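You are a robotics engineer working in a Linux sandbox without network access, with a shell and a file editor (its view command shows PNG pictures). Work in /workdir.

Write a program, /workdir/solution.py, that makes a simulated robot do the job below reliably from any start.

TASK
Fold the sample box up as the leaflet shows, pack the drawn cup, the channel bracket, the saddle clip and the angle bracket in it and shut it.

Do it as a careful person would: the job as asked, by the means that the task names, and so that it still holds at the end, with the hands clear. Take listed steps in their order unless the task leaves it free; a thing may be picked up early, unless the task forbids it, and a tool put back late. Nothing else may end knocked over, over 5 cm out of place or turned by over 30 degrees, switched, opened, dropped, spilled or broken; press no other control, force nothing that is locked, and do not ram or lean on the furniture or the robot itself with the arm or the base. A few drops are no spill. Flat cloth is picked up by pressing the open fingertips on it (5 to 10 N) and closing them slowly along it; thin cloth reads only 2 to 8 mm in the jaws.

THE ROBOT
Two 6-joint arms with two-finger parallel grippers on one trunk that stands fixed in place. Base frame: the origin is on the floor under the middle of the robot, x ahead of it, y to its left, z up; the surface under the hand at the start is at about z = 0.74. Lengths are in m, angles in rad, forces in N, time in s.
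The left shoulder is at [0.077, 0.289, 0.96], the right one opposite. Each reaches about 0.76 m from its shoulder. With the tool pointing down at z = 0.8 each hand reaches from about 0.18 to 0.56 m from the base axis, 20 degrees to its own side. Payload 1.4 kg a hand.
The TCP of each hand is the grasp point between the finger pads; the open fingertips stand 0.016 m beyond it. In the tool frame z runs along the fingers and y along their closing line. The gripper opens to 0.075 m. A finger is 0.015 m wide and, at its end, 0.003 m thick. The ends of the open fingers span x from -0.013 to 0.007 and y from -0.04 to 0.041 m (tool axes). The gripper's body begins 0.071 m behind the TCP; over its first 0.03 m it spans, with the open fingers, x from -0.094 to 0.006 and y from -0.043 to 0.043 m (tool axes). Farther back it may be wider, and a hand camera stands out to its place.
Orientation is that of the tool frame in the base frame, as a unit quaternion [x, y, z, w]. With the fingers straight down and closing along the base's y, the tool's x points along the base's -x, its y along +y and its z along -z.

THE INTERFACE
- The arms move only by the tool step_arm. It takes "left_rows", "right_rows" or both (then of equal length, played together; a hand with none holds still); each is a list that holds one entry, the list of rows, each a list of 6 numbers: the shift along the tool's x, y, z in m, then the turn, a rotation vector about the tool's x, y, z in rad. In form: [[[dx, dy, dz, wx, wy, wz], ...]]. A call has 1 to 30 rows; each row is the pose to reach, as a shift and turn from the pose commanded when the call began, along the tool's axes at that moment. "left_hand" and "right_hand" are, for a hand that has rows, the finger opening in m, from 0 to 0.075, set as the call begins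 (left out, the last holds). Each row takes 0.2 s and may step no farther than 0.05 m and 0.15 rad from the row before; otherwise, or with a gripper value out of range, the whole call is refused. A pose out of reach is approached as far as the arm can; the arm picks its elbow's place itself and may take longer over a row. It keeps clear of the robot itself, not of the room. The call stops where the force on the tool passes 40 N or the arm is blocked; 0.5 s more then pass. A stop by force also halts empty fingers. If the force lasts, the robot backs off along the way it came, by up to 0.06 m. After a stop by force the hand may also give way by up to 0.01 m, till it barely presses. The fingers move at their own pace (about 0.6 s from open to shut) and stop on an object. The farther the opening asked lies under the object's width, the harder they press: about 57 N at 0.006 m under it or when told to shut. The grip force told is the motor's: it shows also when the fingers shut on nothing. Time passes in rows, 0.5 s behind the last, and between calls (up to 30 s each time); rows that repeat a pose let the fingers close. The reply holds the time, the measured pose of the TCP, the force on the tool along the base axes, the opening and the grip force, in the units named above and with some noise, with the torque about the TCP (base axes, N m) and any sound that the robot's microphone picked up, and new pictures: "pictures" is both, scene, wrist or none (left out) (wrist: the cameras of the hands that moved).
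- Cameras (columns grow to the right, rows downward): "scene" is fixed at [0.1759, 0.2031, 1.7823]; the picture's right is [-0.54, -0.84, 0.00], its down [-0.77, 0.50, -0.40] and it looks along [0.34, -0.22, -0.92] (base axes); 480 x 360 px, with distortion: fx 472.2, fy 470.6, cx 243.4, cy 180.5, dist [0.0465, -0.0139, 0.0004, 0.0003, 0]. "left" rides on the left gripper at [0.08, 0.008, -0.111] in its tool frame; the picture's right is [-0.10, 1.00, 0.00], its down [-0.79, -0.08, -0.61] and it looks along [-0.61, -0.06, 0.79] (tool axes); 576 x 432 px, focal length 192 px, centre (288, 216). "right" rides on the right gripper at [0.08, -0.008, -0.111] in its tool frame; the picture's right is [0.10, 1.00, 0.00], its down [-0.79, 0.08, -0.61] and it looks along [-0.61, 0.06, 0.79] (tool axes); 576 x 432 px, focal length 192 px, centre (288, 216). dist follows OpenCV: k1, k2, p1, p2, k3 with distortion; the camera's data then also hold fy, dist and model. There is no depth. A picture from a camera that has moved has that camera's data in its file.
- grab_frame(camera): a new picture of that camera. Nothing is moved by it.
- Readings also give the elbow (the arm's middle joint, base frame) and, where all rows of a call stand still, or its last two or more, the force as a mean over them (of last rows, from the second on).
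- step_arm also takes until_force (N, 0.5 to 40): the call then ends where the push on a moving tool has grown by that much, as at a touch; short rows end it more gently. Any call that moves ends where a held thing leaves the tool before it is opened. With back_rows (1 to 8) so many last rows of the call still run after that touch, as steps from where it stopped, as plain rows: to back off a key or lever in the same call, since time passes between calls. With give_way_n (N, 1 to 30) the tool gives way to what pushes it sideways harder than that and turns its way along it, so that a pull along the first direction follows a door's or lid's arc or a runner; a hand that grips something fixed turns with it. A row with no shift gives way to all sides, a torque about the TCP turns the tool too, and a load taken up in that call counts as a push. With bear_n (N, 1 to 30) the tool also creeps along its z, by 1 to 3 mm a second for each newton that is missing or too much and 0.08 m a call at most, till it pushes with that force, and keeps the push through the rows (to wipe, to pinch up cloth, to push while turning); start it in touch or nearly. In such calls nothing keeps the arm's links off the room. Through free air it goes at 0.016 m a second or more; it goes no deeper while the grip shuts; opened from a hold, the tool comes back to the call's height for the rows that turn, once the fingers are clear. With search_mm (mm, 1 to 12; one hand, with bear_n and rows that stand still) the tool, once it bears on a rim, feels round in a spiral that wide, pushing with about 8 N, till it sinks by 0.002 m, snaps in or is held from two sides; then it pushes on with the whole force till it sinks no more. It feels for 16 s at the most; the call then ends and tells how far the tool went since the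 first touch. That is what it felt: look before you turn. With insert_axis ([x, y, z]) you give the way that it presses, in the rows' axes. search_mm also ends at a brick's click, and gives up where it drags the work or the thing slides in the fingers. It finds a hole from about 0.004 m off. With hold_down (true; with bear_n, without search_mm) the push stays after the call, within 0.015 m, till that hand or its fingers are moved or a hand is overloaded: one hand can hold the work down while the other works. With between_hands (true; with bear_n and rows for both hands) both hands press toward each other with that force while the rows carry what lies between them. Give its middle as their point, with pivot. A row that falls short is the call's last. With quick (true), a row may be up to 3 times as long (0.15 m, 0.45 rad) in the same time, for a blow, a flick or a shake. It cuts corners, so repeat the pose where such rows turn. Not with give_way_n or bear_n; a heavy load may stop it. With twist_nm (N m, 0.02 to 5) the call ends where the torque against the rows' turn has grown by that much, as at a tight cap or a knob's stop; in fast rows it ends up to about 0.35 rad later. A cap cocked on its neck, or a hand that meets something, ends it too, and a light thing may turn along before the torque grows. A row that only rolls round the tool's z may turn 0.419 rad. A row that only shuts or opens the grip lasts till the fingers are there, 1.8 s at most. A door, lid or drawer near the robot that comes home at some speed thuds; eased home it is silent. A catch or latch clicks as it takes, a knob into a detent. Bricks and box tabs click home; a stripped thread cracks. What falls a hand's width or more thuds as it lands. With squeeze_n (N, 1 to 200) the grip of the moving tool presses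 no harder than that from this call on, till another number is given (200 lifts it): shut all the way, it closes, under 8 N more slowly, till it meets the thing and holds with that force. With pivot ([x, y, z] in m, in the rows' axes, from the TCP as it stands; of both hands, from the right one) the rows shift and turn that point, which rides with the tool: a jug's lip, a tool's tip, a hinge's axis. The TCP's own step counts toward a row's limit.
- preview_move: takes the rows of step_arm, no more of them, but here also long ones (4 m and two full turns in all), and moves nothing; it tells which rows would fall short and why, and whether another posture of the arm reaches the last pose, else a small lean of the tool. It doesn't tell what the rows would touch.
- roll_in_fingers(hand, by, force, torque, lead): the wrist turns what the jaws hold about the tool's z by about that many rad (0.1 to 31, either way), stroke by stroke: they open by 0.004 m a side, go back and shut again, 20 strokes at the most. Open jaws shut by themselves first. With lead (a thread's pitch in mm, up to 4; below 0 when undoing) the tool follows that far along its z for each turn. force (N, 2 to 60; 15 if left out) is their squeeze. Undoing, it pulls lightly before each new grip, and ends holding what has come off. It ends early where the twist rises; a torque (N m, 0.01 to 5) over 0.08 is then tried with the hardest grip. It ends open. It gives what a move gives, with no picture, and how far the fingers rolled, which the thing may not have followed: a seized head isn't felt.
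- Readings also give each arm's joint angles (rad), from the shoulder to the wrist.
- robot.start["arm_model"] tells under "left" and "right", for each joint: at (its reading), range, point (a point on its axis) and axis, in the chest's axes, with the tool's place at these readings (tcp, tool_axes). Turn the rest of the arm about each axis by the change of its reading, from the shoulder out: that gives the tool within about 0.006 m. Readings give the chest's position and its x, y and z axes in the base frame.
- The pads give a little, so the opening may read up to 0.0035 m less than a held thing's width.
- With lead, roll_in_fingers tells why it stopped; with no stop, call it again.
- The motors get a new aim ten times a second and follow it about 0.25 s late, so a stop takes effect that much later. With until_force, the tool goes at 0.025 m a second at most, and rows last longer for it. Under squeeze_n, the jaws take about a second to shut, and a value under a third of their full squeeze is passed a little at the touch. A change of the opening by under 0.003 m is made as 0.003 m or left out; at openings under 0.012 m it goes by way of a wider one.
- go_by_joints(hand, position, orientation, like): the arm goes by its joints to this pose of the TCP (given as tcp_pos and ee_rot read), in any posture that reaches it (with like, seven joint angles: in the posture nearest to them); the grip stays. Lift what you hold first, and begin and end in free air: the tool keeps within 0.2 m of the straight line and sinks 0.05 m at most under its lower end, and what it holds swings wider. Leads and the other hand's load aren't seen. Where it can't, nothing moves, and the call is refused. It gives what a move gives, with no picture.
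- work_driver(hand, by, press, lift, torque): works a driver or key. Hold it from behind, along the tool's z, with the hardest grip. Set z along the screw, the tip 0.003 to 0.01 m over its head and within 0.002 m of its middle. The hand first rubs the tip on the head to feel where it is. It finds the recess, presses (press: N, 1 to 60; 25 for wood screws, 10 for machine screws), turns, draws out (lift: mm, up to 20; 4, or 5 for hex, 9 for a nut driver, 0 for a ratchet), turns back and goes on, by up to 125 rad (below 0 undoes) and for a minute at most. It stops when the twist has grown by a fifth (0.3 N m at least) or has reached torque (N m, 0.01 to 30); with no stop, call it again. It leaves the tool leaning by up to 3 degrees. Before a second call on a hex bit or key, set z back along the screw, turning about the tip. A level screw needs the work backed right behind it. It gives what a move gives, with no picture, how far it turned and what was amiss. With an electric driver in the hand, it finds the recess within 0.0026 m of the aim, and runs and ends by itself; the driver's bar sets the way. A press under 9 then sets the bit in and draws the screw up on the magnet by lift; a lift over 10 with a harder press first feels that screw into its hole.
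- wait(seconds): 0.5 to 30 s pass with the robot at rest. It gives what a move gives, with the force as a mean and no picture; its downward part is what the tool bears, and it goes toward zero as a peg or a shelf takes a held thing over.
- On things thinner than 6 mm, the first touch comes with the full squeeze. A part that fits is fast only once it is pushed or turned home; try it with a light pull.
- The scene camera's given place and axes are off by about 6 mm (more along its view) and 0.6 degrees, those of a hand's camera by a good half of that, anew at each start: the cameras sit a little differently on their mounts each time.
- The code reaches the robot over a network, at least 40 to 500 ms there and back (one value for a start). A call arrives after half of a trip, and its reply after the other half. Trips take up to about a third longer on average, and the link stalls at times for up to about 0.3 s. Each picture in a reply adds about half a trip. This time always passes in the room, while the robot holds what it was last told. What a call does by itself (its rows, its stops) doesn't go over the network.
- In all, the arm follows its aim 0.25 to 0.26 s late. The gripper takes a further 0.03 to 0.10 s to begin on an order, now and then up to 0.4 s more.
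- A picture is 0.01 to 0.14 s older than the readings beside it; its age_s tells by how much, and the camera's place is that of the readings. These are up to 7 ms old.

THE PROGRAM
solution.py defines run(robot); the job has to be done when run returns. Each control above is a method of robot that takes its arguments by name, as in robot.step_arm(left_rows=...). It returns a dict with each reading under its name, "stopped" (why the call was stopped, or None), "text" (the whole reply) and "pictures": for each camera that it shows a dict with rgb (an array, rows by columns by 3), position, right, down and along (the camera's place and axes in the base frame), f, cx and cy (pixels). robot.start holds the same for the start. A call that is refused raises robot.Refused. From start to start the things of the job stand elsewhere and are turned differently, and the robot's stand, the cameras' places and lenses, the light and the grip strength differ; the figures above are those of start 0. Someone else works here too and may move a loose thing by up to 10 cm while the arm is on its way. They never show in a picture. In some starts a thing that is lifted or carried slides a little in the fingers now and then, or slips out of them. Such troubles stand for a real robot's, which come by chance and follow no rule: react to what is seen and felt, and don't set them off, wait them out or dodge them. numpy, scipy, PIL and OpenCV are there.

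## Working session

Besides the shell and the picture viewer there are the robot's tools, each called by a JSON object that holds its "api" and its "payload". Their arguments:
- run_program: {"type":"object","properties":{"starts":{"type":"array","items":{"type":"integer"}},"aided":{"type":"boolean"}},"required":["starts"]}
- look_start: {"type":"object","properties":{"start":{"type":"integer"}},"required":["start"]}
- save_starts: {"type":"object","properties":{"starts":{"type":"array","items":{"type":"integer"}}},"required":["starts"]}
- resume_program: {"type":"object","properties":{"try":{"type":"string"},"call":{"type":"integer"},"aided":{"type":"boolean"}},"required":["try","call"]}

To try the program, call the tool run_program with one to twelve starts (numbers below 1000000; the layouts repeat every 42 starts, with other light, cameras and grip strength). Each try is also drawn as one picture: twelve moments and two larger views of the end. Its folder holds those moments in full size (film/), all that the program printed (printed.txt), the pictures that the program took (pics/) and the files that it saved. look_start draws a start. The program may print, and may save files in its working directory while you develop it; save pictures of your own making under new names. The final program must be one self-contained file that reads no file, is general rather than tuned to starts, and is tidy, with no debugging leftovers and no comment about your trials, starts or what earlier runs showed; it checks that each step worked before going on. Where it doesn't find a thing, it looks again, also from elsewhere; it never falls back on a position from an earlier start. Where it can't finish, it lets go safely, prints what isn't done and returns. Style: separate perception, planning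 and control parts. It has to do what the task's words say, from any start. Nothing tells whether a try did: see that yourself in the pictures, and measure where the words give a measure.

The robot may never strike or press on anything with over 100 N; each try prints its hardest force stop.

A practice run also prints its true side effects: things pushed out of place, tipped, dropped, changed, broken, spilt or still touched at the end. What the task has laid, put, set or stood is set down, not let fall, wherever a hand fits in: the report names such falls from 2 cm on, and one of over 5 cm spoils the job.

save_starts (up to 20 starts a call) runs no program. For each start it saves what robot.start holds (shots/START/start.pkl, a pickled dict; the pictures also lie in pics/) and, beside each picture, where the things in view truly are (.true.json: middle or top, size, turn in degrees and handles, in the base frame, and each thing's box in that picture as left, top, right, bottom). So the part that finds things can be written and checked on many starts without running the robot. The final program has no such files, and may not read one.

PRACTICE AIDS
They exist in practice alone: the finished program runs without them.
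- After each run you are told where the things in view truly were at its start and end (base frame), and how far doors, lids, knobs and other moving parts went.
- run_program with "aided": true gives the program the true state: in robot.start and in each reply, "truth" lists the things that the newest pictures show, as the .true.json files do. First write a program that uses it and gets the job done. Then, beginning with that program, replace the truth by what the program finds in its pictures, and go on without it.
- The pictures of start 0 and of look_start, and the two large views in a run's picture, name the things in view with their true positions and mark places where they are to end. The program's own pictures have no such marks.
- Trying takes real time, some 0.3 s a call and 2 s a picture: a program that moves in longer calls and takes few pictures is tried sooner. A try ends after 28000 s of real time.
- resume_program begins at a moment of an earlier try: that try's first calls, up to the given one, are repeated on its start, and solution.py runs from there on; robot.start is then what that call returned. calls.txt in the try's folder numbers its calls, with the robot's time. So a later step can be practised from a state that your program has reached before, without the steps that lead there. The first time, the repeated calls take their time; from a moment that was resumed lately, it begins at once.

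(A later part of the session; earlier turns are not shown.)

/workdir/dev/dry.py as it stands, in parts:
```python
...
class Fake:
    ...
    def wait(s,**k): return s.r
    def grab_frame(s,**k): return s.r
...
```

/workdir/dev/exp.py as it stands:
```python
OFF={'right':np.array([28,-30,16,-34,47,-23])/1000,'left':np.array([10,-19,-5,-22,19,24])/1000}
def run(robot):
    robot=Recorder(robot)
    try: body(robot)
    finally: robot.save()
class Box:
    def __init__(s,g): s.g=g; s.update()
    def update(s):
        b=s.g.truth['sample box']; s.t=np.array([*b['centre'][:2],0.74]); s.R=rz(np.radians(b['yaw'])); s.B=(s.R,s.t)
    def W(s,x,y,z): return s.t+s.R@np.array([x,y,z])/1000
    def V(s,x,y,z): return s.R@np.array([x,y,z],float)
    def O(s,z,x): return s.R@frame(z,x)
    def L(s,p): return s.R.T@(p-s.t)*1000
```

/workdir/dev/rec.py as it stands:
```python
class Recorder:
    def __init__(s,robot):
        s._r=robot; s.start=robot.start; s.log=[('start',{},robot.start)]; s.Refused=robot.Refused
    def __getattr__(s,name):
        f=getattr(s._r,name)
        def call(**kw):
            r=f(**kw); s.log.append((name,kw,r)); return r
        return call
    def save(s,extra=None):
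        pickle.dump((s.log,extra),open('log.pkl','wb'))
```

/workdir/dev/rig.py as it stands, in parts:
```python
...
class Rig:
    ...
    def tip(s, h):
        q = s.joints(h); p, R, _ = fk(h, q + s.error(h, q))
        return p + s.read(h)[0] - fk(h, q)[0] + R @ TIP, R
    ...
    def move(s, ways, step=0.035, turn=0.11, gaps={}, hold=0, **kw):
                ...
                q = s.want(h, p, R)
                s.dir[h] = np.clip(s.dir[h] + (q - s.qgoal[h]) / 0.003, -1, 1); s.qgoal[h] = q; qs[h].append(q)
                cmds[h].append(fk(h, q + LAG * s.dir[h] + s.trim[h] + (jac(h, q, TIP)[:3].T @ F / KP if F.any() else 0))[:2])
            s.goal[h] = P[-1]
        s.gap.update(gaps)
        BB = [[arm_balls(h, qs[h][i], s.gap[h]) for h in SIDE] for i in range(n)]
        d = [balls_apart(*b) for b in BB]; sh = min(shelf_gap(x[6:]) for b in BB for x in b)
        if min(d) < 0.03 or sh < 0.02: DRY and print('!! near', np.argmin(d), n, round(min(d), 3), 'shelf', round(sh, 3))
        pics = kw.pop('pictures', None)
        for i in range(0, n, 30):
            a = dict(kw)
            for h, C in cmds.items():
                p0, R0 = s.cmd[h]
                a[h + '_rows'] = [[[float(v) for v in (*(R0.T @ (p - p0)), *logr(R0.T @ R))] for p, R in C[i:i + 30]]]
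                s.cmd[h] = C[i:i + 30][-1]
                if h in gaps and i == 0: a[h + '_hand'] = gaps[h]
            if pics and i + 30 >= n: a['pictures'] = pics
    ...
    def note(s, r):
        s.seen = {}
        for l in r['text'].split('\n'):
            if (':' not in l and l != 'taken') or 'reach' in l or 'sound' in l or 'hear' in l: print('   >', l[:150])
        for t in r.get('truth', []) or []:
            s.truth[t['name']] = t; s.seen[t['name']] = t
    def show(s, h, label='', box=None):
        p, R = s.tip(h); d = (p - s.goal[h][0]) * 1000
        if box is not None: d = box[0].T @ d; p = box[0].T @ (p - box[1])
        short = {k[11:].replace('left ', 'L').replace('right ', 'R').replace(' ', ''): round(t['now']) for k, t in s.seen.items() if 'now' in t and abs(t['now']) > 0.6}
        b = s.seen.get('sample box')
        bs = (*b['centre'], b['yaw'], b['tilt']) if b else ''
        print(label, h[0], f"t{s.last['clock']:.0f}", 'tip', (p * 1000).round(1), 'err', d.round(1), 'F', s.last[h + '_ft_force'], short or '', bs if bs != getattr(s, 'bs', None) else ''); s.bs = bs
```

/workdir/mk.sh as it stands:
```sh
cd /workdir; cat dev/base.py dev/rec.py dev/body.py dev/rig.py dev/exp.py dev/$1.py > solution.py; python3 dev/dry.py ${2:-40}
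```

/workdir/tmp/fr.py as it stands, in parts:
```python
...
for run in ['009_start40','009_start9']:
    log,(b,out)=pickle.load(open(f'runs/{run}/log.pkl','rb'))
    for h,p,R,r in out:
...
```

{"api": "run_program", "payload": {"starts": [40], "aided": true}}

```text
start 40: the program ran to its end; ended at 38 s after 18 calls; force stops 0; side effects: sample box is still touched; picture: runs/012_start40/film.png
truly, at the start (base frame, m): sample box middle [0.407, -0.031, 0.741], turned -6.0 degrees; drawn cup middle [0.383, -0.358, 0.749], turned 87.0 degrees; sample box inside top [0.407, -0.029, 0.743], turned -6.0 degrees; channel bracket middle [0.32, -0.323, 0.749], turned 113.0 degrees; saddle clip middle [0.374, 0.359, 0.749], turned -81.0 degrees; angle bracket middle [0.492, 0.403, 0.749], turned 139.0 degrees; sample box left front ear middle [0.284, -0.126, 0.741], turned to -0.0 degrees (shut 90.0, open 0.0); sample box front wall middle [0.395, -0.137, 0.741], turned to -0.0 degrees (shut 90.0, open 0.0); sample box left side middle [0.295, -0.019, 0.741], turned to 0.0 degrees (shut 90.0, open 0.0); sample box wall top middle [0.392, -0.166, 0.741], turned to -0.0 degrees (shut 90.0, open 0.0); sample box inner wall middle [0.389, -0.194, 0.741], turned to -0.0 degrees (shut 90.0, open 0.0); sample box left back ear middle [0.307, 0.087, 0.741], turned to 0.0 degrees (shut 90.0, open 0.0); sample box left lid wing middle [0.328, 0.191, 0.741], turned to 0.0 degrees (shut 90.0, open 0.0); sample box right front ear middle [0.507, -0.149, 0.741], turned to -0.0 degrees (shut 90.0, open 0.0); sample box back wall middle [0.418, 0.076, 0.741], turned to -0.0 degrees (shut 90.0, open 0.0); sample box right side middle [0.518, -0.042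, 0.741], turned to 0.0 degrees (shut 90.0, open 0.0)
truly, at the end (base frame, m): sample box middle [0.407, -0.031, 0.741], turned -6.0 degrees; drawn cup middle [0.383, -0.358, 0.749], turned 87.0 degrees; sample box inside top [0.407, -0.029, 0.743], turned -6.0 degrees; channel bracket middle [0.32, -0.323, 0.749], turned 113.0 degrees; saddle clip middle [0.374, 0.359, 0.749], turned -81.0 degrees; angle bracket middle [0.492, 0.403, 0.749], turned 139.0 degrees; sample box back wall middle [0.418, 0.076, 0.741], turned to 0.1 degrees (shut 90.0, open 0.0); sample box left side middle [0.295, -0.019, 0.742], turned to 0.0 degrees (shut 90.0, open 0.0); sample box right back ear middle [0.529, 0.064, 0.742], turned to 0.1 degrees (shut 90.0, open 0.0); sample box left front ear middle [0.284, -0.126, 0.742], turned to -0.0 degrees (shut 90.0, open 0.0); sample box left back ear middle [0.307, 0.087, 0.742], turned to 0.1 degrees (shut 90.0, open 0.0); sample box lid middle [0.429, 0.177, 0.742], turned to -0.0 degrees (shut 90.0, open 0.0); sample box right side middle [0.518, -0.042, 0.742], turned to 0.0 degrees (shut 90.0, open 0.0); sample box right lid wing middle [0.53, 0.17, 0.741], turned to 0.0 degrees (shut 90.0, open 0.0); sample box left lid wing middle [0.328, 0.191, 0.742], turned to -0.0 degrees (shut 90.0, open 0.0); sample box front wall middle [0.395, -0.137, 0.742], turned to -0.0 degrees (shut 90.0, open 0.0)
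truly, parts that move: sample box left front ear turns from 90 (shut) to 0 (open) degrees: -0 at the start, -0 to -0 on the way, -0 at the end; sample box front wall turns from 90 (shut) to 0 (open) degrees: -0 at the start, -0 to -0 on the way, -0 at the end; sample box left side turns from 90 (shut) to 0 (open) degrees: 0 at the start, 0 to 0 on the way, 0 at the end; sample box wall top turns from 90 (shut) to 0 (open) degrees: -0 at the start, -0 to -0 on the way, -0 at the end; sample box inner wall turns from 90 (shut) to 0 (open) degrees: -0 at the start, -0 to -0 on the way, -0 at the end; sample box left back ear turns from 90 (shut) to 0 (open) degrees: 0 at the start, 0 to 0.1 on the way, 0.1 at the end; sample box left lid wing turns from 90 (shut) to 0 (open) degrees: 0 at the start, 0 to 0 on the way, -0 at the end; sample box right front ear turns from 90 (shut) to 0 (open) degrees: -0 at the start, -0 to -0 on the way, -0 at the end
hold l t8 tip [17.6 72.8  0.9] err [-2.4  2.8 -3.1] F [-0.6, -0.7, 13.4]  (0.407, -0.031, 0.741, -6.0, 0)
touch r t11 tip [-151.4  -41.5    2.1] err [-1.4 -1.5  0.1] F [-0.6, -0.7, 5.1]  
x-143 r t12 tip [-144.1  -38.7    2.4] err [-1.1  1.3  0.3] F [-2.6, -2.2, 2.4]  
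x-136 r t14 tip [-138.6  -38.7    2.3] err [-2.6  1.3  0.2] F [-2.7, -1.2, 2.7]  
x-129 r t15 tip [-137.8  -38.6    2.3] err [-8.8  1.4  0.2] F [-5.7, -1.0, 5.0]  
th10 r t16 tip [-132.8  -40.7    7.6] err [-4.8 -0.7 -1.8] F [-0.4, 0.4, -0.5]  
th20 r t18 tip [-130.9  -37.7   14.8] err [-4.8  2.3 -1.7] F [-0.2, 0.0, -1.4]  
th30 r t19 tip [-125.7  -38.4   21.4] err [-2.8  1.6 -1.7] F [0.1, 0.7, -3.4]  
th45 r t20 tip [-119.6  -39.1   30.4] err [-3.3  0.9 -1.4] F [-0.2, -0.7, -1.9]  
th60 r t22 tip [-109.6  -38.3   37.5] err [-2.   1.7 -1. ] F [-0.7, -0.1, -1.0]  
th75 r t23 tip [-100.3  -40.1   40.1] err [-2.8 -0.1 -2.6] F [-0.7, -0.3, -1.5]  
th90 r t25 tip [-87.5 -40.3  44. ] err [-0.9 -0.3 -0.1] F [-1.2, -2.0, 0.6]  
rel r t27 tip [-141.9  -40.3   58.6] err [-1.9 -0.3 -1.4] F [1.6, 0.5, -1.3]  
wait r t38 tip [-142.3  -40.6   58.7] err [-2.3 -0.6 -1.3] F [0.4, 0.9, -1.4]
```

```bash
cd /workdir; cat > dev/sheet.py <<'E'
import sys,pickle,numpy as np,cv2,glob
"""sheet.py run cam [crop x0,y0,x1,y1|-] scale ncol idx..."""
run=glob.glob(f'/workdir/runs/{sys.argv[1]}*')[0]; cam=sys.argv[2]; crop=None if sys.argv[3]=='-' else [int(v) for v in sys.argv[3].split(',')]; sc=float(sys.argv[4]); n=int(sys.argv[5])
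log,_=pickle.load(open(run+'/log.pkl','rb'))
P=[(i,c,r['pictures'][c]['rgb']) for i,(nm,k,r) in enumerate(log) for c in cam.split(',') if i and c in (r.get('pictures') or {})]
print([(j,p[0]) for j,p in enumerate(P)] if len(P)<30 else len(P))
idx=[int(a) for a in sys.argv[6:]] or range(len(P)); ims=[]
for j in idx:
    i,c,im=P[j]
    if crop: im=im[crop[1]:crop[3],crop[0]:crop[2]]
    im=(255*(im/255)**0.8).astype('uint8')
    im=cv2.resize(im,None,fx=sc,fy=sc,interpolation=cv2.INTER_CUBIC if sc>1 else cv2.INTER_AREA); cv2.putText(im,f'{j}:{i}{c[0]}',(3,14),0,.5,(255,255,0)); ims.append(im)
h=max(i.shape[0] for i in ims);w=max(i.shape[1] for i in ims)
W=np.zeros((h*((len(ims)+n-1)//n),w*n,3),np.uint8)
for k,i in enumerate(ims): W[h*(k//n):h*(k//n)+i.shape[0],w*(k%n):w*(k%n)+i.shape[1]]=i
cv2.imwrite('/workdir/tmp/a.png',W[...,::-1])
E
python3 dev/sheet.py 012 right 250,150,330,230 4 4 0 1 2 3
```

```text
[(0, 6), (1, 7), (2, 8), (3, 9), (4, 10), (5, 11), (6, 12), (7, 13), (8, 14), (9, 15), (10, 16), (11, 18)]
```

View /workdir/tmp/a.png

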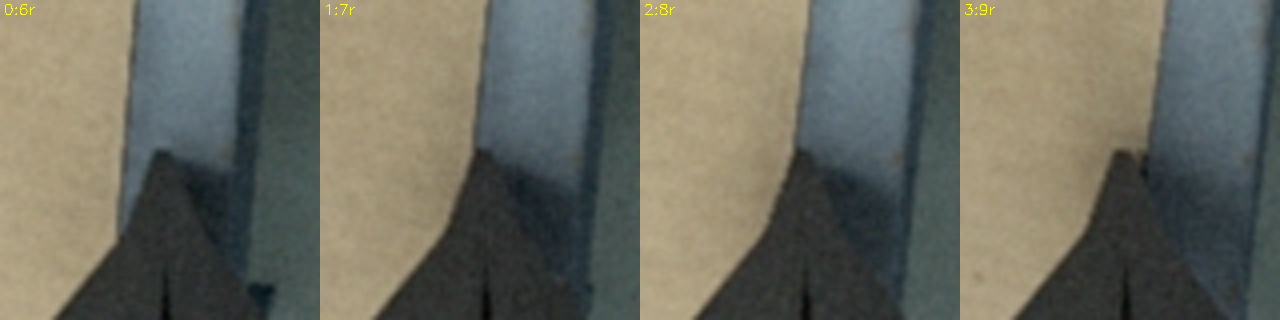

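```bash
cd /workdir; cat > dev/e2.py <<'E'
def body(robot):
    g=Rig(robot,OFF); b=Box(g); W,V,O=b.W,b.V,b.O
    RL=O([0.35,-0.7,-1],[-1,0,0])
    g.move({'right':[(W(-50,-250,120),O([0,.5,-1],[-1,0,0]))]},gaps={'right':0.0})
    g.move({'left':[(W(20,70,30),RL)]},gaps={'left':0.0})
    g.move({'left':[(W(20,70,2),RL),(W(20,70,2),RL,[0,0,-12])]},step=0.008,hold=1,pictures='wrist');b.update()
    X=110
    for tilt,gap in [(30,0),(45,0),(58,0),(15,.04),(30,.04),(45,.04),(56,.04)]:
        a=np.radians(tilt); RR=O([0,np.sin(a),-np.cos(a)],[-1,0,0])
        o=RR@[0,gap/2,0]; o=o if o[2]>0 else -o
        P=lambda y,z: W(X,y,z)+o
        g.move({'right':[(P(-150,25),RR)]},gaps={'right':gap})
        g.move({'right':[(P(-150,2),RR),(P(-150,2),RR,[0,0,-3])]},step=0.008,hold=1)
        z0=b.L(g.tip('right')[0]-o)[2];print('== tilt',tilt,gap,'z0',z0.round(1))
        g.move({'right':[(P(-134,z0),RR,[0,0,-1]),(P(-134,z0),RR,V(0,3,-1))]},step=0.004,hold=1,pictures='wrist');g.show('right',f'push',(b.R,b.t+o))
        g.move({'right':[(P(-134,z0+8),RR,V(0,3,0))]},step=0.002,hold=1,pictures='wrist');g.show('right',f'lift',(b.R,b.t+o))
        g.move({'right':[(P(-150,12),RR)]},step=0.01)
E
sh mk.sh e2
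```

```text
== tilt 30 0 z0 -16.1
push lift == tilt 45 0 z0 -17.1
push lift == tilt 58 0 z0 -16.7
push lift == tilt 15 0.04 z0 -16.3
push lift == tilt 30 0.04 z0 -16.8
push lift == tilt 45 0.04 z0 -18.4
push lift == tilt 56 0.04 z0 -16.4
push lift 
```

{"api": "run_program", "payload": {"starts": [40], "aided": true}}

```text
start 40: the program ran to its end; ended at 61 s after 38 calls; force stops 1, the hardest at 40 N; side effects: none; picture: runs/013_start40/film.png
truly, at the start (base frame, m): sample box middle [0.407, -0.031, 0.741], turned -6.0 degrees; drawn cup middle [0.383, -0.358, 0.749], turned 87.0 degrees; sample box inside top [0.407, -0.029, 0.743], turned -6.0 degrees; channel bracket middle [0.32, -0.323, 0.749], turned 113.0 degrees; saddle clip middle [0.374, 0.359, 0.749], turned -81.0 degrees; angle bracket middle [0.492, 0.403, 0.749], turned 139.0 degrees; sample box left front ear middle [0.284, -0.126, 0.741], turned to -0.0 degrees (shut 90.0, open 0.0); sample box front wall middle [0.395, -0.137, 0.741], turned to -0.0 degrees (shut 90.0, open 0.0); sample box left side middle [0.295, -0.019, 0.741], turned to 0.0 degrees (shut 90.0, open 0.0); sample box wall top middle [0.392, -0.166, 0.741], turned to -0.0 degrees (shut 90.0, open 0.0); sample box inner wall middle [0.389, -0.194, 0.741], turned to -0.0 degrees (shut 90.0, open 0.0); sample box left back ear middle [0.307, 0.087, 0.741], turned to 0.0 degrees (shut 90.0, open 0.0); sample box left lid wing middle [0.328, 0.191, 0.741], turned to 0.0 degrees (shut 90.0, open 0.0); sample box right front ear middle [0.507, -0.149, 0.741], turned to -0.0 degrees (shut 90.0, open 0.0); sample box back wall middle [0.418, 0.076, 0.741], turned to -0.0 degrees (shut 90.0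, open 0.0); sample box right side middle [0.518, -0.042, 0.741], turned to 0.0 degrees (shut 90.0, open 0.0)
truly, at the end (base frame, m): sample box middle [0.408, -0.026, 0.742], turned -5.0 degrees; drawn cup middle [0.383, -0.358, 0.749], turned 87.0 degrees; sample box inside top [0.408, -0.024, 0.743], turned -5.0 degrees; channel bracket middle [0.32, -0.323, 0.749], turned 113.0 degrees; saddle clip middle [0.374, 0.359, 0.749], turned -81.0 degrees; angle bracket middle [0.492, 0.403, 0.749], turned 139.0 degrees; sample box back wall middle [0.417, 0.081, 0.742], turned to -0.0 degrees (shut 90.0, open 0.0); sample box right front ear middle [0.511, -0.142, 0.742], turned to 0.4 degrees (shut 90.0, open 0.0); sample box right back ear middle [0.529, 0.071, 0.742], turned to 0.1 degrees (shut 90.0, open 0.0); sample box inner wall middle [0.394, -0.19, 0.742], turned to -0.0 degrees (shut 90.0, open 0.0); sample box wall top middle [0.397, -0.162, 0.742], turned to -0.0 degrees (shut 90.0, open 0.0); sample box right side middle [0.52, -0.035, 0.742], turned to 0.1 degrees (shut 90.0, open 0.0); sample box front wall middle [0.399, -0.133, 0.742], turned to 0.0 degrees (shut 90.0, open 0.0); sample box left back ear middle [0.306, 0.09, 0.742], turned to 0.1 degrees (shut 90.0, open 0.0); sample box lid middle [0.426, 0.183, 0.741], turned to 0.0 degrees (shut 90.0, open 0.0); sample box left side middle [0.296, -0.016, 0.742], turned to 0.1 degrees (shut 90.0, open 0.0)
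truly, parts that move: sample box left front ear turns from 90 (shut) to 0 (open) degrees: -0 at the start, -0 to -0 on the way, -0 at the end; sample box front wall turns from 90 (shut) to 0 (open) degrees: -0 at the start, -0 to -0 on the way, 0 at the end; sample box left side turns from 90 (shut) to 0 (open) degrees: 0 at the start, 0 to 0.1 on the way, 0.1 at the end; sample box wall top turns from 90 (shut) to 0 (open) degrees: -0 at the start, -0 to -0 on the way, -0 at the end; sample box inner wall turns from 90 (shut) to 0 (open) degrees: -0 at the start, -0 to -0 on the way, -0 at the end; sample box left back ear turns from 90 (shut) to 0 (open) degrees: 0 at the start, 0 to 0.1 on the way, 0.1 at the end; sample box left lid wing turns from 90 (shut) to 0 (open) degrees: 0 at the start, 0 to 0 on the way, -0 at the end; sample box right front ear turns from 90 (shut) to 0 (open) degrees: -0 at the start, -0 to 4 on the way, 0.4 at the end
== tilt 30 0 z0 -2.2
push r t12 tip [ 111.4 -133.2   -1.9] err [1.4 0.8 0.4] F [-3.5, -3.4, 2.8]  (0.407, -0.03, 0.741, -6.0, 0)
lift r t14 tip [ 106.7 -124.3    6. ] err [-3.3  9.7  0.2] F [-0.2, -0.5, -0.7]  
== tilt 45 0 z0 -1.6
push r t20 tip [ 107.6 -133.1   -1.6] err [-2.4  0.9  0. ] F [-1.6, -1.7, 3.2]  
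lift r t21 tip [ 102.3 -126.9    3.6] err [-7.7  7.1 -2.8] F [0.3, -1.0, -0.9]  
== tilt 58 0 z0 -1.4
push r t27 tip [ 107.6 -131.4   -0.2] err [-2.4  2.6  1.1] F [-1.2, -2.1, 1.1]  
lift r t29 tip [ 104.3 -126.9    5.5] err [-5.7  7.1 -1.2] F [2.0, -0.7, -0.9]  
== tilt 15 0.04 z0 -2.8
push r t36 tip [ 110.  -131.6   -2. ] err [-0.   2.4  0.8] F [-4.4, -3.2, 1.7]  
lift r t37 tip [ 110.2 -131.3    3.1] err [ 0.2  2.7 -2.1] F [1.5, -1.7, -1.8] {'Rfrontear': 4} 
== tilt 30 0.04 z0 -1.7
push r t43 tip [ 110.6 -130.9   -1.5] err [0.6 3.1 0.3] F [-3.6, -2.4, 2.5]  
lift r t45 tip [ 111.  -130.9    3.3] err [ 1.   3.1 -2.9] F [-0.7, -2.4, -1.4] {'Rfrontear': 4} 
== tilt 45 0.04 z0 -1.0
STOP stopped in row 7 (right hand): the force on the tool passed its limit at 40 N (the readings are from after the stop); the commanded pose is now the measured one
push r t51 tip [ 108.8 -137.5   -0.2] err [0. 0. 0.] F [1.3, 0.3, 0.1] {'Rfrontear': 1} (0.407, -0.03, 0.742, -6.0, 0)
lift r t53 tip [ 104.  -126.3    8.3] err [-6.   7.7  1.3] F [2.3, 0.0, -3.1]  (0.407, -0.03, 0.741, -6.0, 0)
== tilt 56 0.04 z0 -0.2
push r t58 tip [ 105.4 -127.1    0.8] err [-4.6  6.9  1. ] F [0.7, -0.3, -0.4]  (0.408, -0.026, 0.742, -5.0, 0)
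lift r t60 tip [ 101.6 -126.7    5.3] err [-8.4  7.3 -2.5] F [2.1, -0.6, -1.4]
```

```bash
cd /workdir; cat > dev/e2.py <<'E'
def body(robot):
    g=Rig(robot,OFF); b=Box(g); W,V,O=b.W,b.V,b.O
    RL=O([0.3,-0.8,-1],[-1,0,0])
    a=np.radians(15); RR=O([np.sin(a),0,-np.cos(a)],[0,-1,0]); gap=0.05
    o=RR@[0,gap/2,0]; o=o if o[2]>0 else -o
    P=lambda x,z: W(x,-50,z)+o
    BB=(b.R,b.t+o)
    g.move({'right':[(W(-100,-200,120),RR)]},gaps={'right':gap})
    g.move({'left':[(W(30,150,30),RL)]},gaps={'left':0.0})
    g.move({'left':[(W(30,150,2),RL),(W(30,150,2),RL,[0,0,-12])]},step=0.008,hold=1)
    g.move({'right':[(P(-146,20),RR)]})
    g.move({'right':[(P(-146,2),RR),(P(-146,2),RR,[0,0,-3])]},step=0.008,hold=1)
    z0=b.L(g.tip('right')[0]-o)[2]
    g.move({'right':[(P(-137,z0),RR,[0,0,-1]),(P(-137,z0),RR,V(3,0,-1))]},step=0.004,hold=1,pictures='wrist');g.show('right',f'push',BB)
    def arc(th,r): t=np.radians(th); return P(-86.6-r*np.cos(t),z0+r*np.sin(t))
    def look(l):
        g.last=robot.wait(seconds=0.5); g.note(robot.grab_frame(camera='right')); g.show('right',l,BB)
    for th in [10,20,30,45]:
        g.move({'right':[(arc(th,50),RR,V(3,0,0))]},step=0.003,hold=1,pictures='wrist');g.show('right',f'th{th}',BB)
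    g.move({'right':[(arc(40,42),RR)]},step=0.003,hold=1,pictures='wrist');g.show('right',f'in',BB)
    g.move({'right':[(arc(25,42),RR)]},step=0.003,hold=1,pictures='wrist');g.show('right',f'back',BB)
    last=25
    for th in [60,90,120,150,170]:
        g.move({'right':[(arc(t,42),RR) for t in range(last,th+1,5)]},step=0.005,hold=1,pictures='wrist');g.show('right',f'th{th}',BB)
        last=max(20,th-90)
        g.move({'right':[(arc(t,42),RR) for t in range(th,last-1,-10)]},step=0.01,hold=1,pictures='wrist');g.show('right',f'  rel{last}',BB)
    for w in [2,10,30]:
        g.last=robot.wait(seconds=w); g.note(robot.grab_frame(camera='right')); g.show('right','wait',BB)
E
sh mk.sh e2
```

```text
push th10 th20 th30 th45 in back th60   rel20 th90   rel20 th120   rel30 th150   rel60 th170   rel80 wait wait wait 
```

{"api": "run_program", "payload": {"starts": [40], "aided": true}}

```text
start 40: the program ran to its end; ended at 103 s after 28 calls; force stops 0; side effects: sample box lid is still touched; picture: runs/014_start40/film.png
truly, at the start (base frame, m): sample box middle [0.407, -0.031, 0.741], turned -6.0 degrees; drawn cup middle [0.383, -0.358, 0.749], turned 87.0 degrees; sample box inside top [0.407, -0.029, 0.743], turned -6.0 degrees; channel bracket middle [0.32, -0.323, 0.749], turned 113.0 degrees; saddle clip middle [0.374, 0.359, 0.749], turned -81.0 degrees; angle bracket middle [0.492, 0.403, 0.749], turned 139.0 degrees; sample box left front ear middle [0.284, -0.126, 0.741], turned to -0.0 degrees (shut 90.0, open 0.0); sample box front wall middle [0.395, -0.137, 0.741], turned to -0.0 degrees (shut 90.0, open 0.0); sample box left side middle [0.295, -0.019, 0.741], turned to 0.0 degrees (shut 90.0, open 0.0); sample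 box wall top middle [0.392, -0.166, 0.741], turned to -0.0 degrees (shut 90.0, open 0.0); sample box inner wall middle [0.389, -0.194, 0.741], turned to -0.0 degrees (shut 90.0, open 0.0); sample box left back ear middle [0.307, 0.087, 0.741], turned to 0.0 degrees (shut 90.0, open 0.0); sample box left lid wing middle [0.328, 0.191, 0.741], turned to 0.0 degrees (shut 90.0, open 0.0); sample box right front ear middle [0.507, -0.149, 0.741], turned to -0.0 degrees (shut 90.0, open 0.0); sample box back wall middle [0.418, 0.076, 0.741], turned to -0.0 degrees (shut 90.0, open 0.0); sample box right side middle [0.518, -0.042, 0.741], turned to 0.0 degrees (shut 90.0, open 0.0)
truly, at the end (base frame, m): sample box middle [0.409, -0.031, 0.742], turned -5.0 degrees; drawn cup middle [0.383, -0.358, 0.749], turned 87.0 degrees; sample box inside top [0.409, -0.029, 0.743], turned -5.0 degrees; channel bracket middle [0.32, -0.323, 0.749], turned 113.0 degrees; saddle clip middle [0.374, 0.359, 0.749], turned -81.0 degrees; angle bracket middle [0.492, 0.403, 0.749], turned 139.0 degrees; sample box lid middle [0.429, 0.177, 0.741], turned to 0.1 degrees (shut 90.0, open 0.0); sample box back wall middle [0.419, 0.076, 0.741], turned to -0.1 degrees (shut 90.0, open 0.0); sample box left side middle [0.297, -0.02, 0.742], turned to 0.9 degrees (shut 90.0, open 0.0); sample box left front ear middle [0.287, -0.127, 0.742], turned to -0.0 degrees (shut 90.0, open 0.0); sample box right lid wing middle [0.53, 0.171, 0.742], turned to 0.2 degrees (shut 90.0, open 0.0); sample box right back ear middle [0.53, 0.065, 0.742], turned to 1.0 degrees (shut 90.0, open 0.0); sample box front wall middle [0.399, -0.138, 0.742], turned to 0.0 degrees (shut 90.0, open 0.0); sample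 box wall top middle [0.396, -0.167, 0.742], turned to -0.0 degrees (shut 90.0, open 0.0); sample box left lid wing middle [0.328, 0.19, 0.742], turned to 0.2 degrees (shut 90.0, open 0.0); sample box left back ear middle [0.308, 0.086, 0.742], turned to 0.9 degrees (shut 90.0, open 0.0)
truly, parts that move: sample box left front ear turns from 90 (shut) to 0 (open) degrees: -0 at the start, -0 to -0 on the way, -0 at the end; sample box front wall turns from 90 (shut) to 0 (open) degrees: -0 at the start, -0 to -0 on the way, 0 at the end; sample box left side turns from 90 (shut) to 0 (open) degrees: 0 at the start, -0.1 to 1 on the way, 0.9 at the end; sample box wall top turns from 90 (shut) to 0 (open) degrees: -0 at the start, -0.1 to -0 on the way, -0 at the end; sample box inner wall turns from 90 (shut) to 0 (open) degrees: -0 at the start, -0 to -0 on the way, -0 at the end; sample box left back ear turns from 90 (shut) to 0 (open) degrees: 0 at the start, 0 to 1 on the way, 0.9 at the end; sample box left lid wing turns from 90 (shut) to 0 (open) degrees: 0 at the start, 0 to 0.2 on the way, 0.2 at the end; sample box right front ear turns from 90 (shut) to 0 (open) degrees: -0 at the start, -0 to -0 on the way, -0 at the end
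push r t13 tip [-135.4  -49.5    1.8] err [1.6 0.5 0.1] F [-4.3, -1.9, 2.2]  (0.408, -0.031, 0.742, -6.0, 0)
th10 r t14 tip [-134.4  -49.6   10.3] err [ 1.4  0.4 -0.1] F [-3.2, 0.4, -2.2] {'lid': 2} (0.408, -0.031, 0.747, -6.0, 2)
th20 r t16 tip [-126.3  -51.4   19.3] err [ 7.3 -1.4  0.5] F [-0.4, -0.4, -0.9] {'Lside': 1, 'Rbackear': 1, 'Lbackear': 1} (0.409, -0.031, 0.742, -5.0, 0)
th30 r t17 tip [-117.1  -43.5   30.1] err [12.8  6.5  3.4] F [-0.2, -0.9, -1.8] {'Lside': 1, 'Rbackear': 1, 'Lbackear': 1} 
th45 r t19 tip [-107.7  -44.    42. ] err [14.2  6.   4.9] F [0.4, -0.4, -1.9] {'Lside': 1, 'Rbackear': 1, 'Lbackear': 1} 
in r t21 tip [-115.1  -44.6   30.5] err [3.7 5.4 1.8] F [0.9, 0.6, 0.9] {'Lside': 1, 'Rbackear': 1, 'Lbackear': 1} 
back r t23 tip [-125.9  -50.7   18.6] err [-1.3 -0.7 -0.8] F [0.1, -0.6, 1.6] {'Lside': 1, 'Rbackear': 1, 'Lbackear': 1} 
th60 r t25 tip [-107.8  -49.7   37.8] err [-0.2  0.3 -0.3] F [0.0, 0.4, -1.5] {'Lside': 1, 'Rbackear': 1, 'Lbackear': 1} 
  rel20 r t27 tip [-126.6  -51.1   15.3] err [-0.5 -1.1 -0.8] F [1.9, 0.4, 1.0] {'Lside': 1, 'Rbackear': 1, 'Lbackear': 1} 
th90 r t31 tip [-87.5 -49.5  42.3] err [-0.9  0.5 -1.4] F [-1.8, -1.7, -0.2] {'Lside': 1, 'Rbackear': 1, 'Lbackear': 1} 
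  rel20 r t33 tip [-127.   -51.4   15.1] err [-0.9 -1.4 -1. ] F [0.0, 0.4, 0.9] {'Lside': 1, 'Rbackear': 1, 'Lbackear': 1} 
th120 r t38 tip [-66.5 -48.3  38.1] err [-0.9  1.7  0. ] F [-2.3, -1.4, 0.3] {'Lside': 1, 'Rbackear': 1} 
  rel30 r t41 tip [-124.   -51.2   21.4] err [-1.  -1.2 -1.3] F [-0.4, -0.3, 0.6] {'Lside': 1, 'Rbackear': 1, 'Lbackear': 1} 
th150 r t47 tip [-50.9 -49.5  22.9] err [-0.7  0.5  0.2] F [-2.6, -1.1, 0.0] {'Lside': 1, 'Rbackear': 1} 
  rel60 r t50 tip [-108.5  -51.1   36.9] err [-0.9 -1.1 -1.2] F [1.3, 1.2, -0.7] {'Lside': 1, 'Rbackear': 1, 'Lbackear': 1} 
th170 r t56 tip [-44.3 -48.7   9.6] err [0.9 1.3 0.6] F [-0.5, -0.6, 1.6] {'Lside': 1, 'Rbackear': 1} 
  rel80 r t58 tip [-94.3 -50.3  41. ] err [-0.4 -0.3 -2.1] F [2.3, 1.0, -1.5] {'Lside': 1, 'Rbackear': 1, 'Lbackear': 1} 
wait r t61 tip [-94.3 -50.3  41.1] err [-0.4 -0.3 -2. ] F [1.8, 1.9, -2.3] {'Lside': 1, 'Rbackear': 1, 'Lbackear': 1} 
wait r t72 tip [-94.6 -50.2  41.3] err [-0.7 -0.2 -1.8] F [0.4, 0.8, -1.3] {'Lside': 1, 'Rbackear': 1, 'Lbackear': 1} 
wait r t103 tip [-95.  -50.   41.7] err [-1.1  0.  -1.3] F [1.4, 0.3, -0.9] {'Lside': 1, 'Rbackear': 1, 'Lbackear': 1}
```

```bash
cd /workdir; cat > dev/e2.py <<'E'
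def body(robot):
    g=Rig(robot,OFF); b=Box(g); W,V,O=b.W,b.V,b.O
    RL=O([0.2,-0.9,-1],[-1,0,0])
    a=np.radians(8); RR=O([np.sin(a),0.25,-np.cos(a)],[0,-1,0]); RR=O([np.sin(a),0.,-np.cos(a)],[0,-1,0]); gap=0.02
    o=RR@[0,gap/2,0]; o=o if o[2]>0 else -o
    P=lambda x,z: W(x,-60,z)+o
    BB=(b.R,b.t+o)
    g.move({'right':[(W(-100,-200,120),RR)]},gaps={'right':gap})
    g.move({'left':[(W(-10,60,30),RL)]},gaps={'left':0.0})
    g.move({'left':[(W(-10,60,2),RL),(W(-10,60,2),RL,[0,0,-20])]},step=0.008,hold=1)
    def arc(th,r): t=np.radians(th); return P(-86.6-r*np.cos(t),z0+r*np.sin(t))
    def F(th,n,f): t=np.radians(th); return V(n*np.cos(t)+f*np.sin(t),0,-n*np.sin(t)+f*np.cos(t))
    g.move({'right':[(P(-146,20),RR)]})
    g.move({'right':[(P(-146,2),RR),(P(-146,2),RR,[0,0,-3])]},step=0.008,hold=1)
    z0=b.L(g.tip('right')[0]-o)[2]
    g.move({'right':[(P(-136,z0),RR,[0,0,-1]),(P(-136,z0),RR,V(7,0,-1))]},step=0.004,hold=1,pictures='wrist');g.show('right',f'push',BB)
    for th in [5,10,15,20,25]:
        g.move({'right':[(arc(th,50),RR,F(th,7,1))]},step=0.003,hold=1,pictures='wrist');g.show('right',f'th{th}',BB)
    g.move({'right':[(arc(25,50),RR),(arc(20,60),RR)]},step=0.003,hold=1,pictures='wrist');g.show('right',f'off',BB)
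    g.move({'right':[(arc(2,60),RR),(arc(2,42),RR)]},step=0.005,hold=1,pictures='wrist');g.show('right',f'in',BB)
E
sh mk.sh e2
```

```text
push th5 th10 th15 th20 th25 off in 
```

{"api": "run_program", "payload": {"starts": [40], "aided": true}}

```text
start 40: the program ran to its end; ended at 25 s after 13 calls; force stops 0; side effects: sample box is still touched; sample box left side is still touched; picture: runs/015_start40/film.png
truly, at the start (base frame, m): sample box middle [0.407, -0.031, 0.741], turned -6.0 degrees; drawn cup middle [0.383, -0.358, 0.749], turned 87.0 degrees; sample box inside top [0.407, -0.029, 0.743], turned -6.0 degrees; channel bracket middle [0.32, -0.323, 0.749], turned 113.0 degrees; saddle clip middle [0.374, 0.359, 0.749], turned -81.0 degrees; angle bracket middle [0.492, 0.403, 0.749], turned 139.0 degrees; sample box left front ear middle [0.284, -0.126, 0.741], turned to -0.0 degrees (shut 90.0, open 0.0); sample box front wall middle [0.395, -0.137, 0.741], turned to -0.0 degrees (shut 90.0, open 0.0); sample box left side middle [0.295, -0.019, 0.741], turned to 0.0 degrees (shut 90.0, open 0.0); sample box wall top middle [0.392, -0.166, 0.741], turned to -0.0 degrees (shut 90.0, open 0.0); sample box inner wall middle [0.389, -0.194, 0.741], turned to -0.0 degrees (shut 90.0, open 0.0); sample box left back ear middle [0.307, 0.087, 0.741], turned to 0.0 degrees (shut 90.0, open 0.0); sample box left lid wing middle [0.328, 0.191, 0.741], turned to 0.0 degrees (shut 90.0, open 0.0); sample box right front ear middle [0.507, -0.149, 0.741], turned to -0.0 degrees (shut 90.0, open 0.0); sample box back wall middle [0.418, 0.076, 0.741], turned to -0.0 degrees (shut 90.0, open 0.0); sample box right side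 middle [0.518, -0.042, 0.741], turned to 0.0 degrees (shut 90.0, open 0.0)
truly, at the end (base frame, m): sample box middle [0.409, -0.031, 0.741], turned -5.0 degrees; drawn cup middle [0.383, -0.358, 0.749], turned 87.0 degrees; sample box inside top [0.409, -0.029, 0.743], turned -5.0 degrees; channel bracket middle [0.32, -0.323, 0.749], turned 113.0 degrees; saddle clip middle [0.374, 0.359, 0.749], turned -81.0 degrees; angle bracket middle [0.492, 0.403, 0.749], turned 139.0 degrees; sample box back wall middle [0.419, 0.076, 0.742], turned to 0.2 degrees (shut 90.0, open 0.0); sample box left front ear middle [0.287, -0.127, 0.742], turned to -0.0 degrees (shut 90.0, open 0.0); sample box left side middle [0.297, -0.02, 0.742], turned to 0.2 degrees (shut 90.0, open 0.0); sample box left back ear middle [0.307, 0.086, 0.742], turned to 0.1 degrees (shut 90.0, open 0.0); sample box right back ear middle [0.53, 0.065, 0.742], turned to 0.1 degrees (shut 90.0, open 0.0); sample box lid middle [0.428, 0.178, 0.742], turned to -0.2 degrees (shut 90.0, open 0.0); sample box front wall middle [0.399, -0.137, 0.742], turned to 0.0 degrees (shut 90.0, open 0.0); sample box right side middle [0.52, -0.041, 0.742], turned to 0.1 degrees (shut 90.0, open 0.0); sample box wall top middle [0.396, -0.166, 0.742], turned to -0.0 degrees (shut 90.0, open 0.0); sample box left lid wing middle [0.327, 0.191, 0.742], turned to 0.0 degrees (shut 90.0, open 0.0)
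truly, parts that move: sample box left front ear turns from 90 (shut) to 0 (open) degrees: -0 at the start, -0 to -0 on the way, -0 at the end; sample box front wall turns from 90 (shut) to 0 (open) degrees: -0 at the start, -0 to -0 on the way, 0 at the end; sample box left side turns from 90 (shut) to 0 (open) degrees: 0 at the start, 0 to 6.4 on the way, 0.2 at the end; sample box wall top turns from 90 (shut) to 0 (open) degrees: -0 at the start, -0 to -0 on the way, -0 at the end; sample box inner wall turns from 90 (shut) to 0 (open) degrees: -0 at the start, -0 to -0 on the way, -0 at the end; sample box left back ear turns from 90 (shut) to 0 (open) degrees: 0 at the start, 0 to 0.1 on the way, 0.1 at the end; sample box left lid wing turns from 90 (shut) to 0 (open) degrees: 0 at the start, 0 to 0 on the way, 0 at the end; sample box right front ear turns from 90 (shut) to 0 (open) degrees: -0 at the start, -0 to -0 on the way, -0 at the end
push r t14 tip [-133.8  -61.1    2. ] err [ 2.2 -1.1  0.8] F [-7.3, -1.8, 0.8]  (0.407, -0.031, 0.741, -6.0, 0)
th5 r t15 tip [-133.1  -60.9    5.9] err [ 3.3 -0.9  0.2] F [-5.6, 0.8, -3.5] {'Lside': 4} (0.408, -0.031, 0.741, -6.0, 0)
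th10 r t17 tip [-132.5  -61.4    8.2] err [ 3.3 -1.4 -1.8] F [-5.1, -0.2, -3.5] {'Lside': 6} 
th15 r t18 tip [-104.7  -52.6   18.8] err [30.2  7.4  4.6] F [0.2, 0.9, -1.1]  (0.409, -0.031, 0.741, -5.0, 0)
th20 r t19 tip [-99.1 -47.1  27.1] err [34.5 12.9  8.7] F [-0.2, 0.7, -1.0]  
th25 r t21 tip [-96.7 -46.7  29.7] err [35.2 13.3  7.3] F [-0.4, 1.1, -2.1]  
off r t23 tip [-142.8  -61.7   21.2] err [ 0.2 -1.7 -0.6] F [1.6, 1.9, -0.1]  
in r t25 tip [-134.3  -61.3    2. ] err [-5.7 -1.3 -0.7] F [-3.1, -1.4, 0.6]
```

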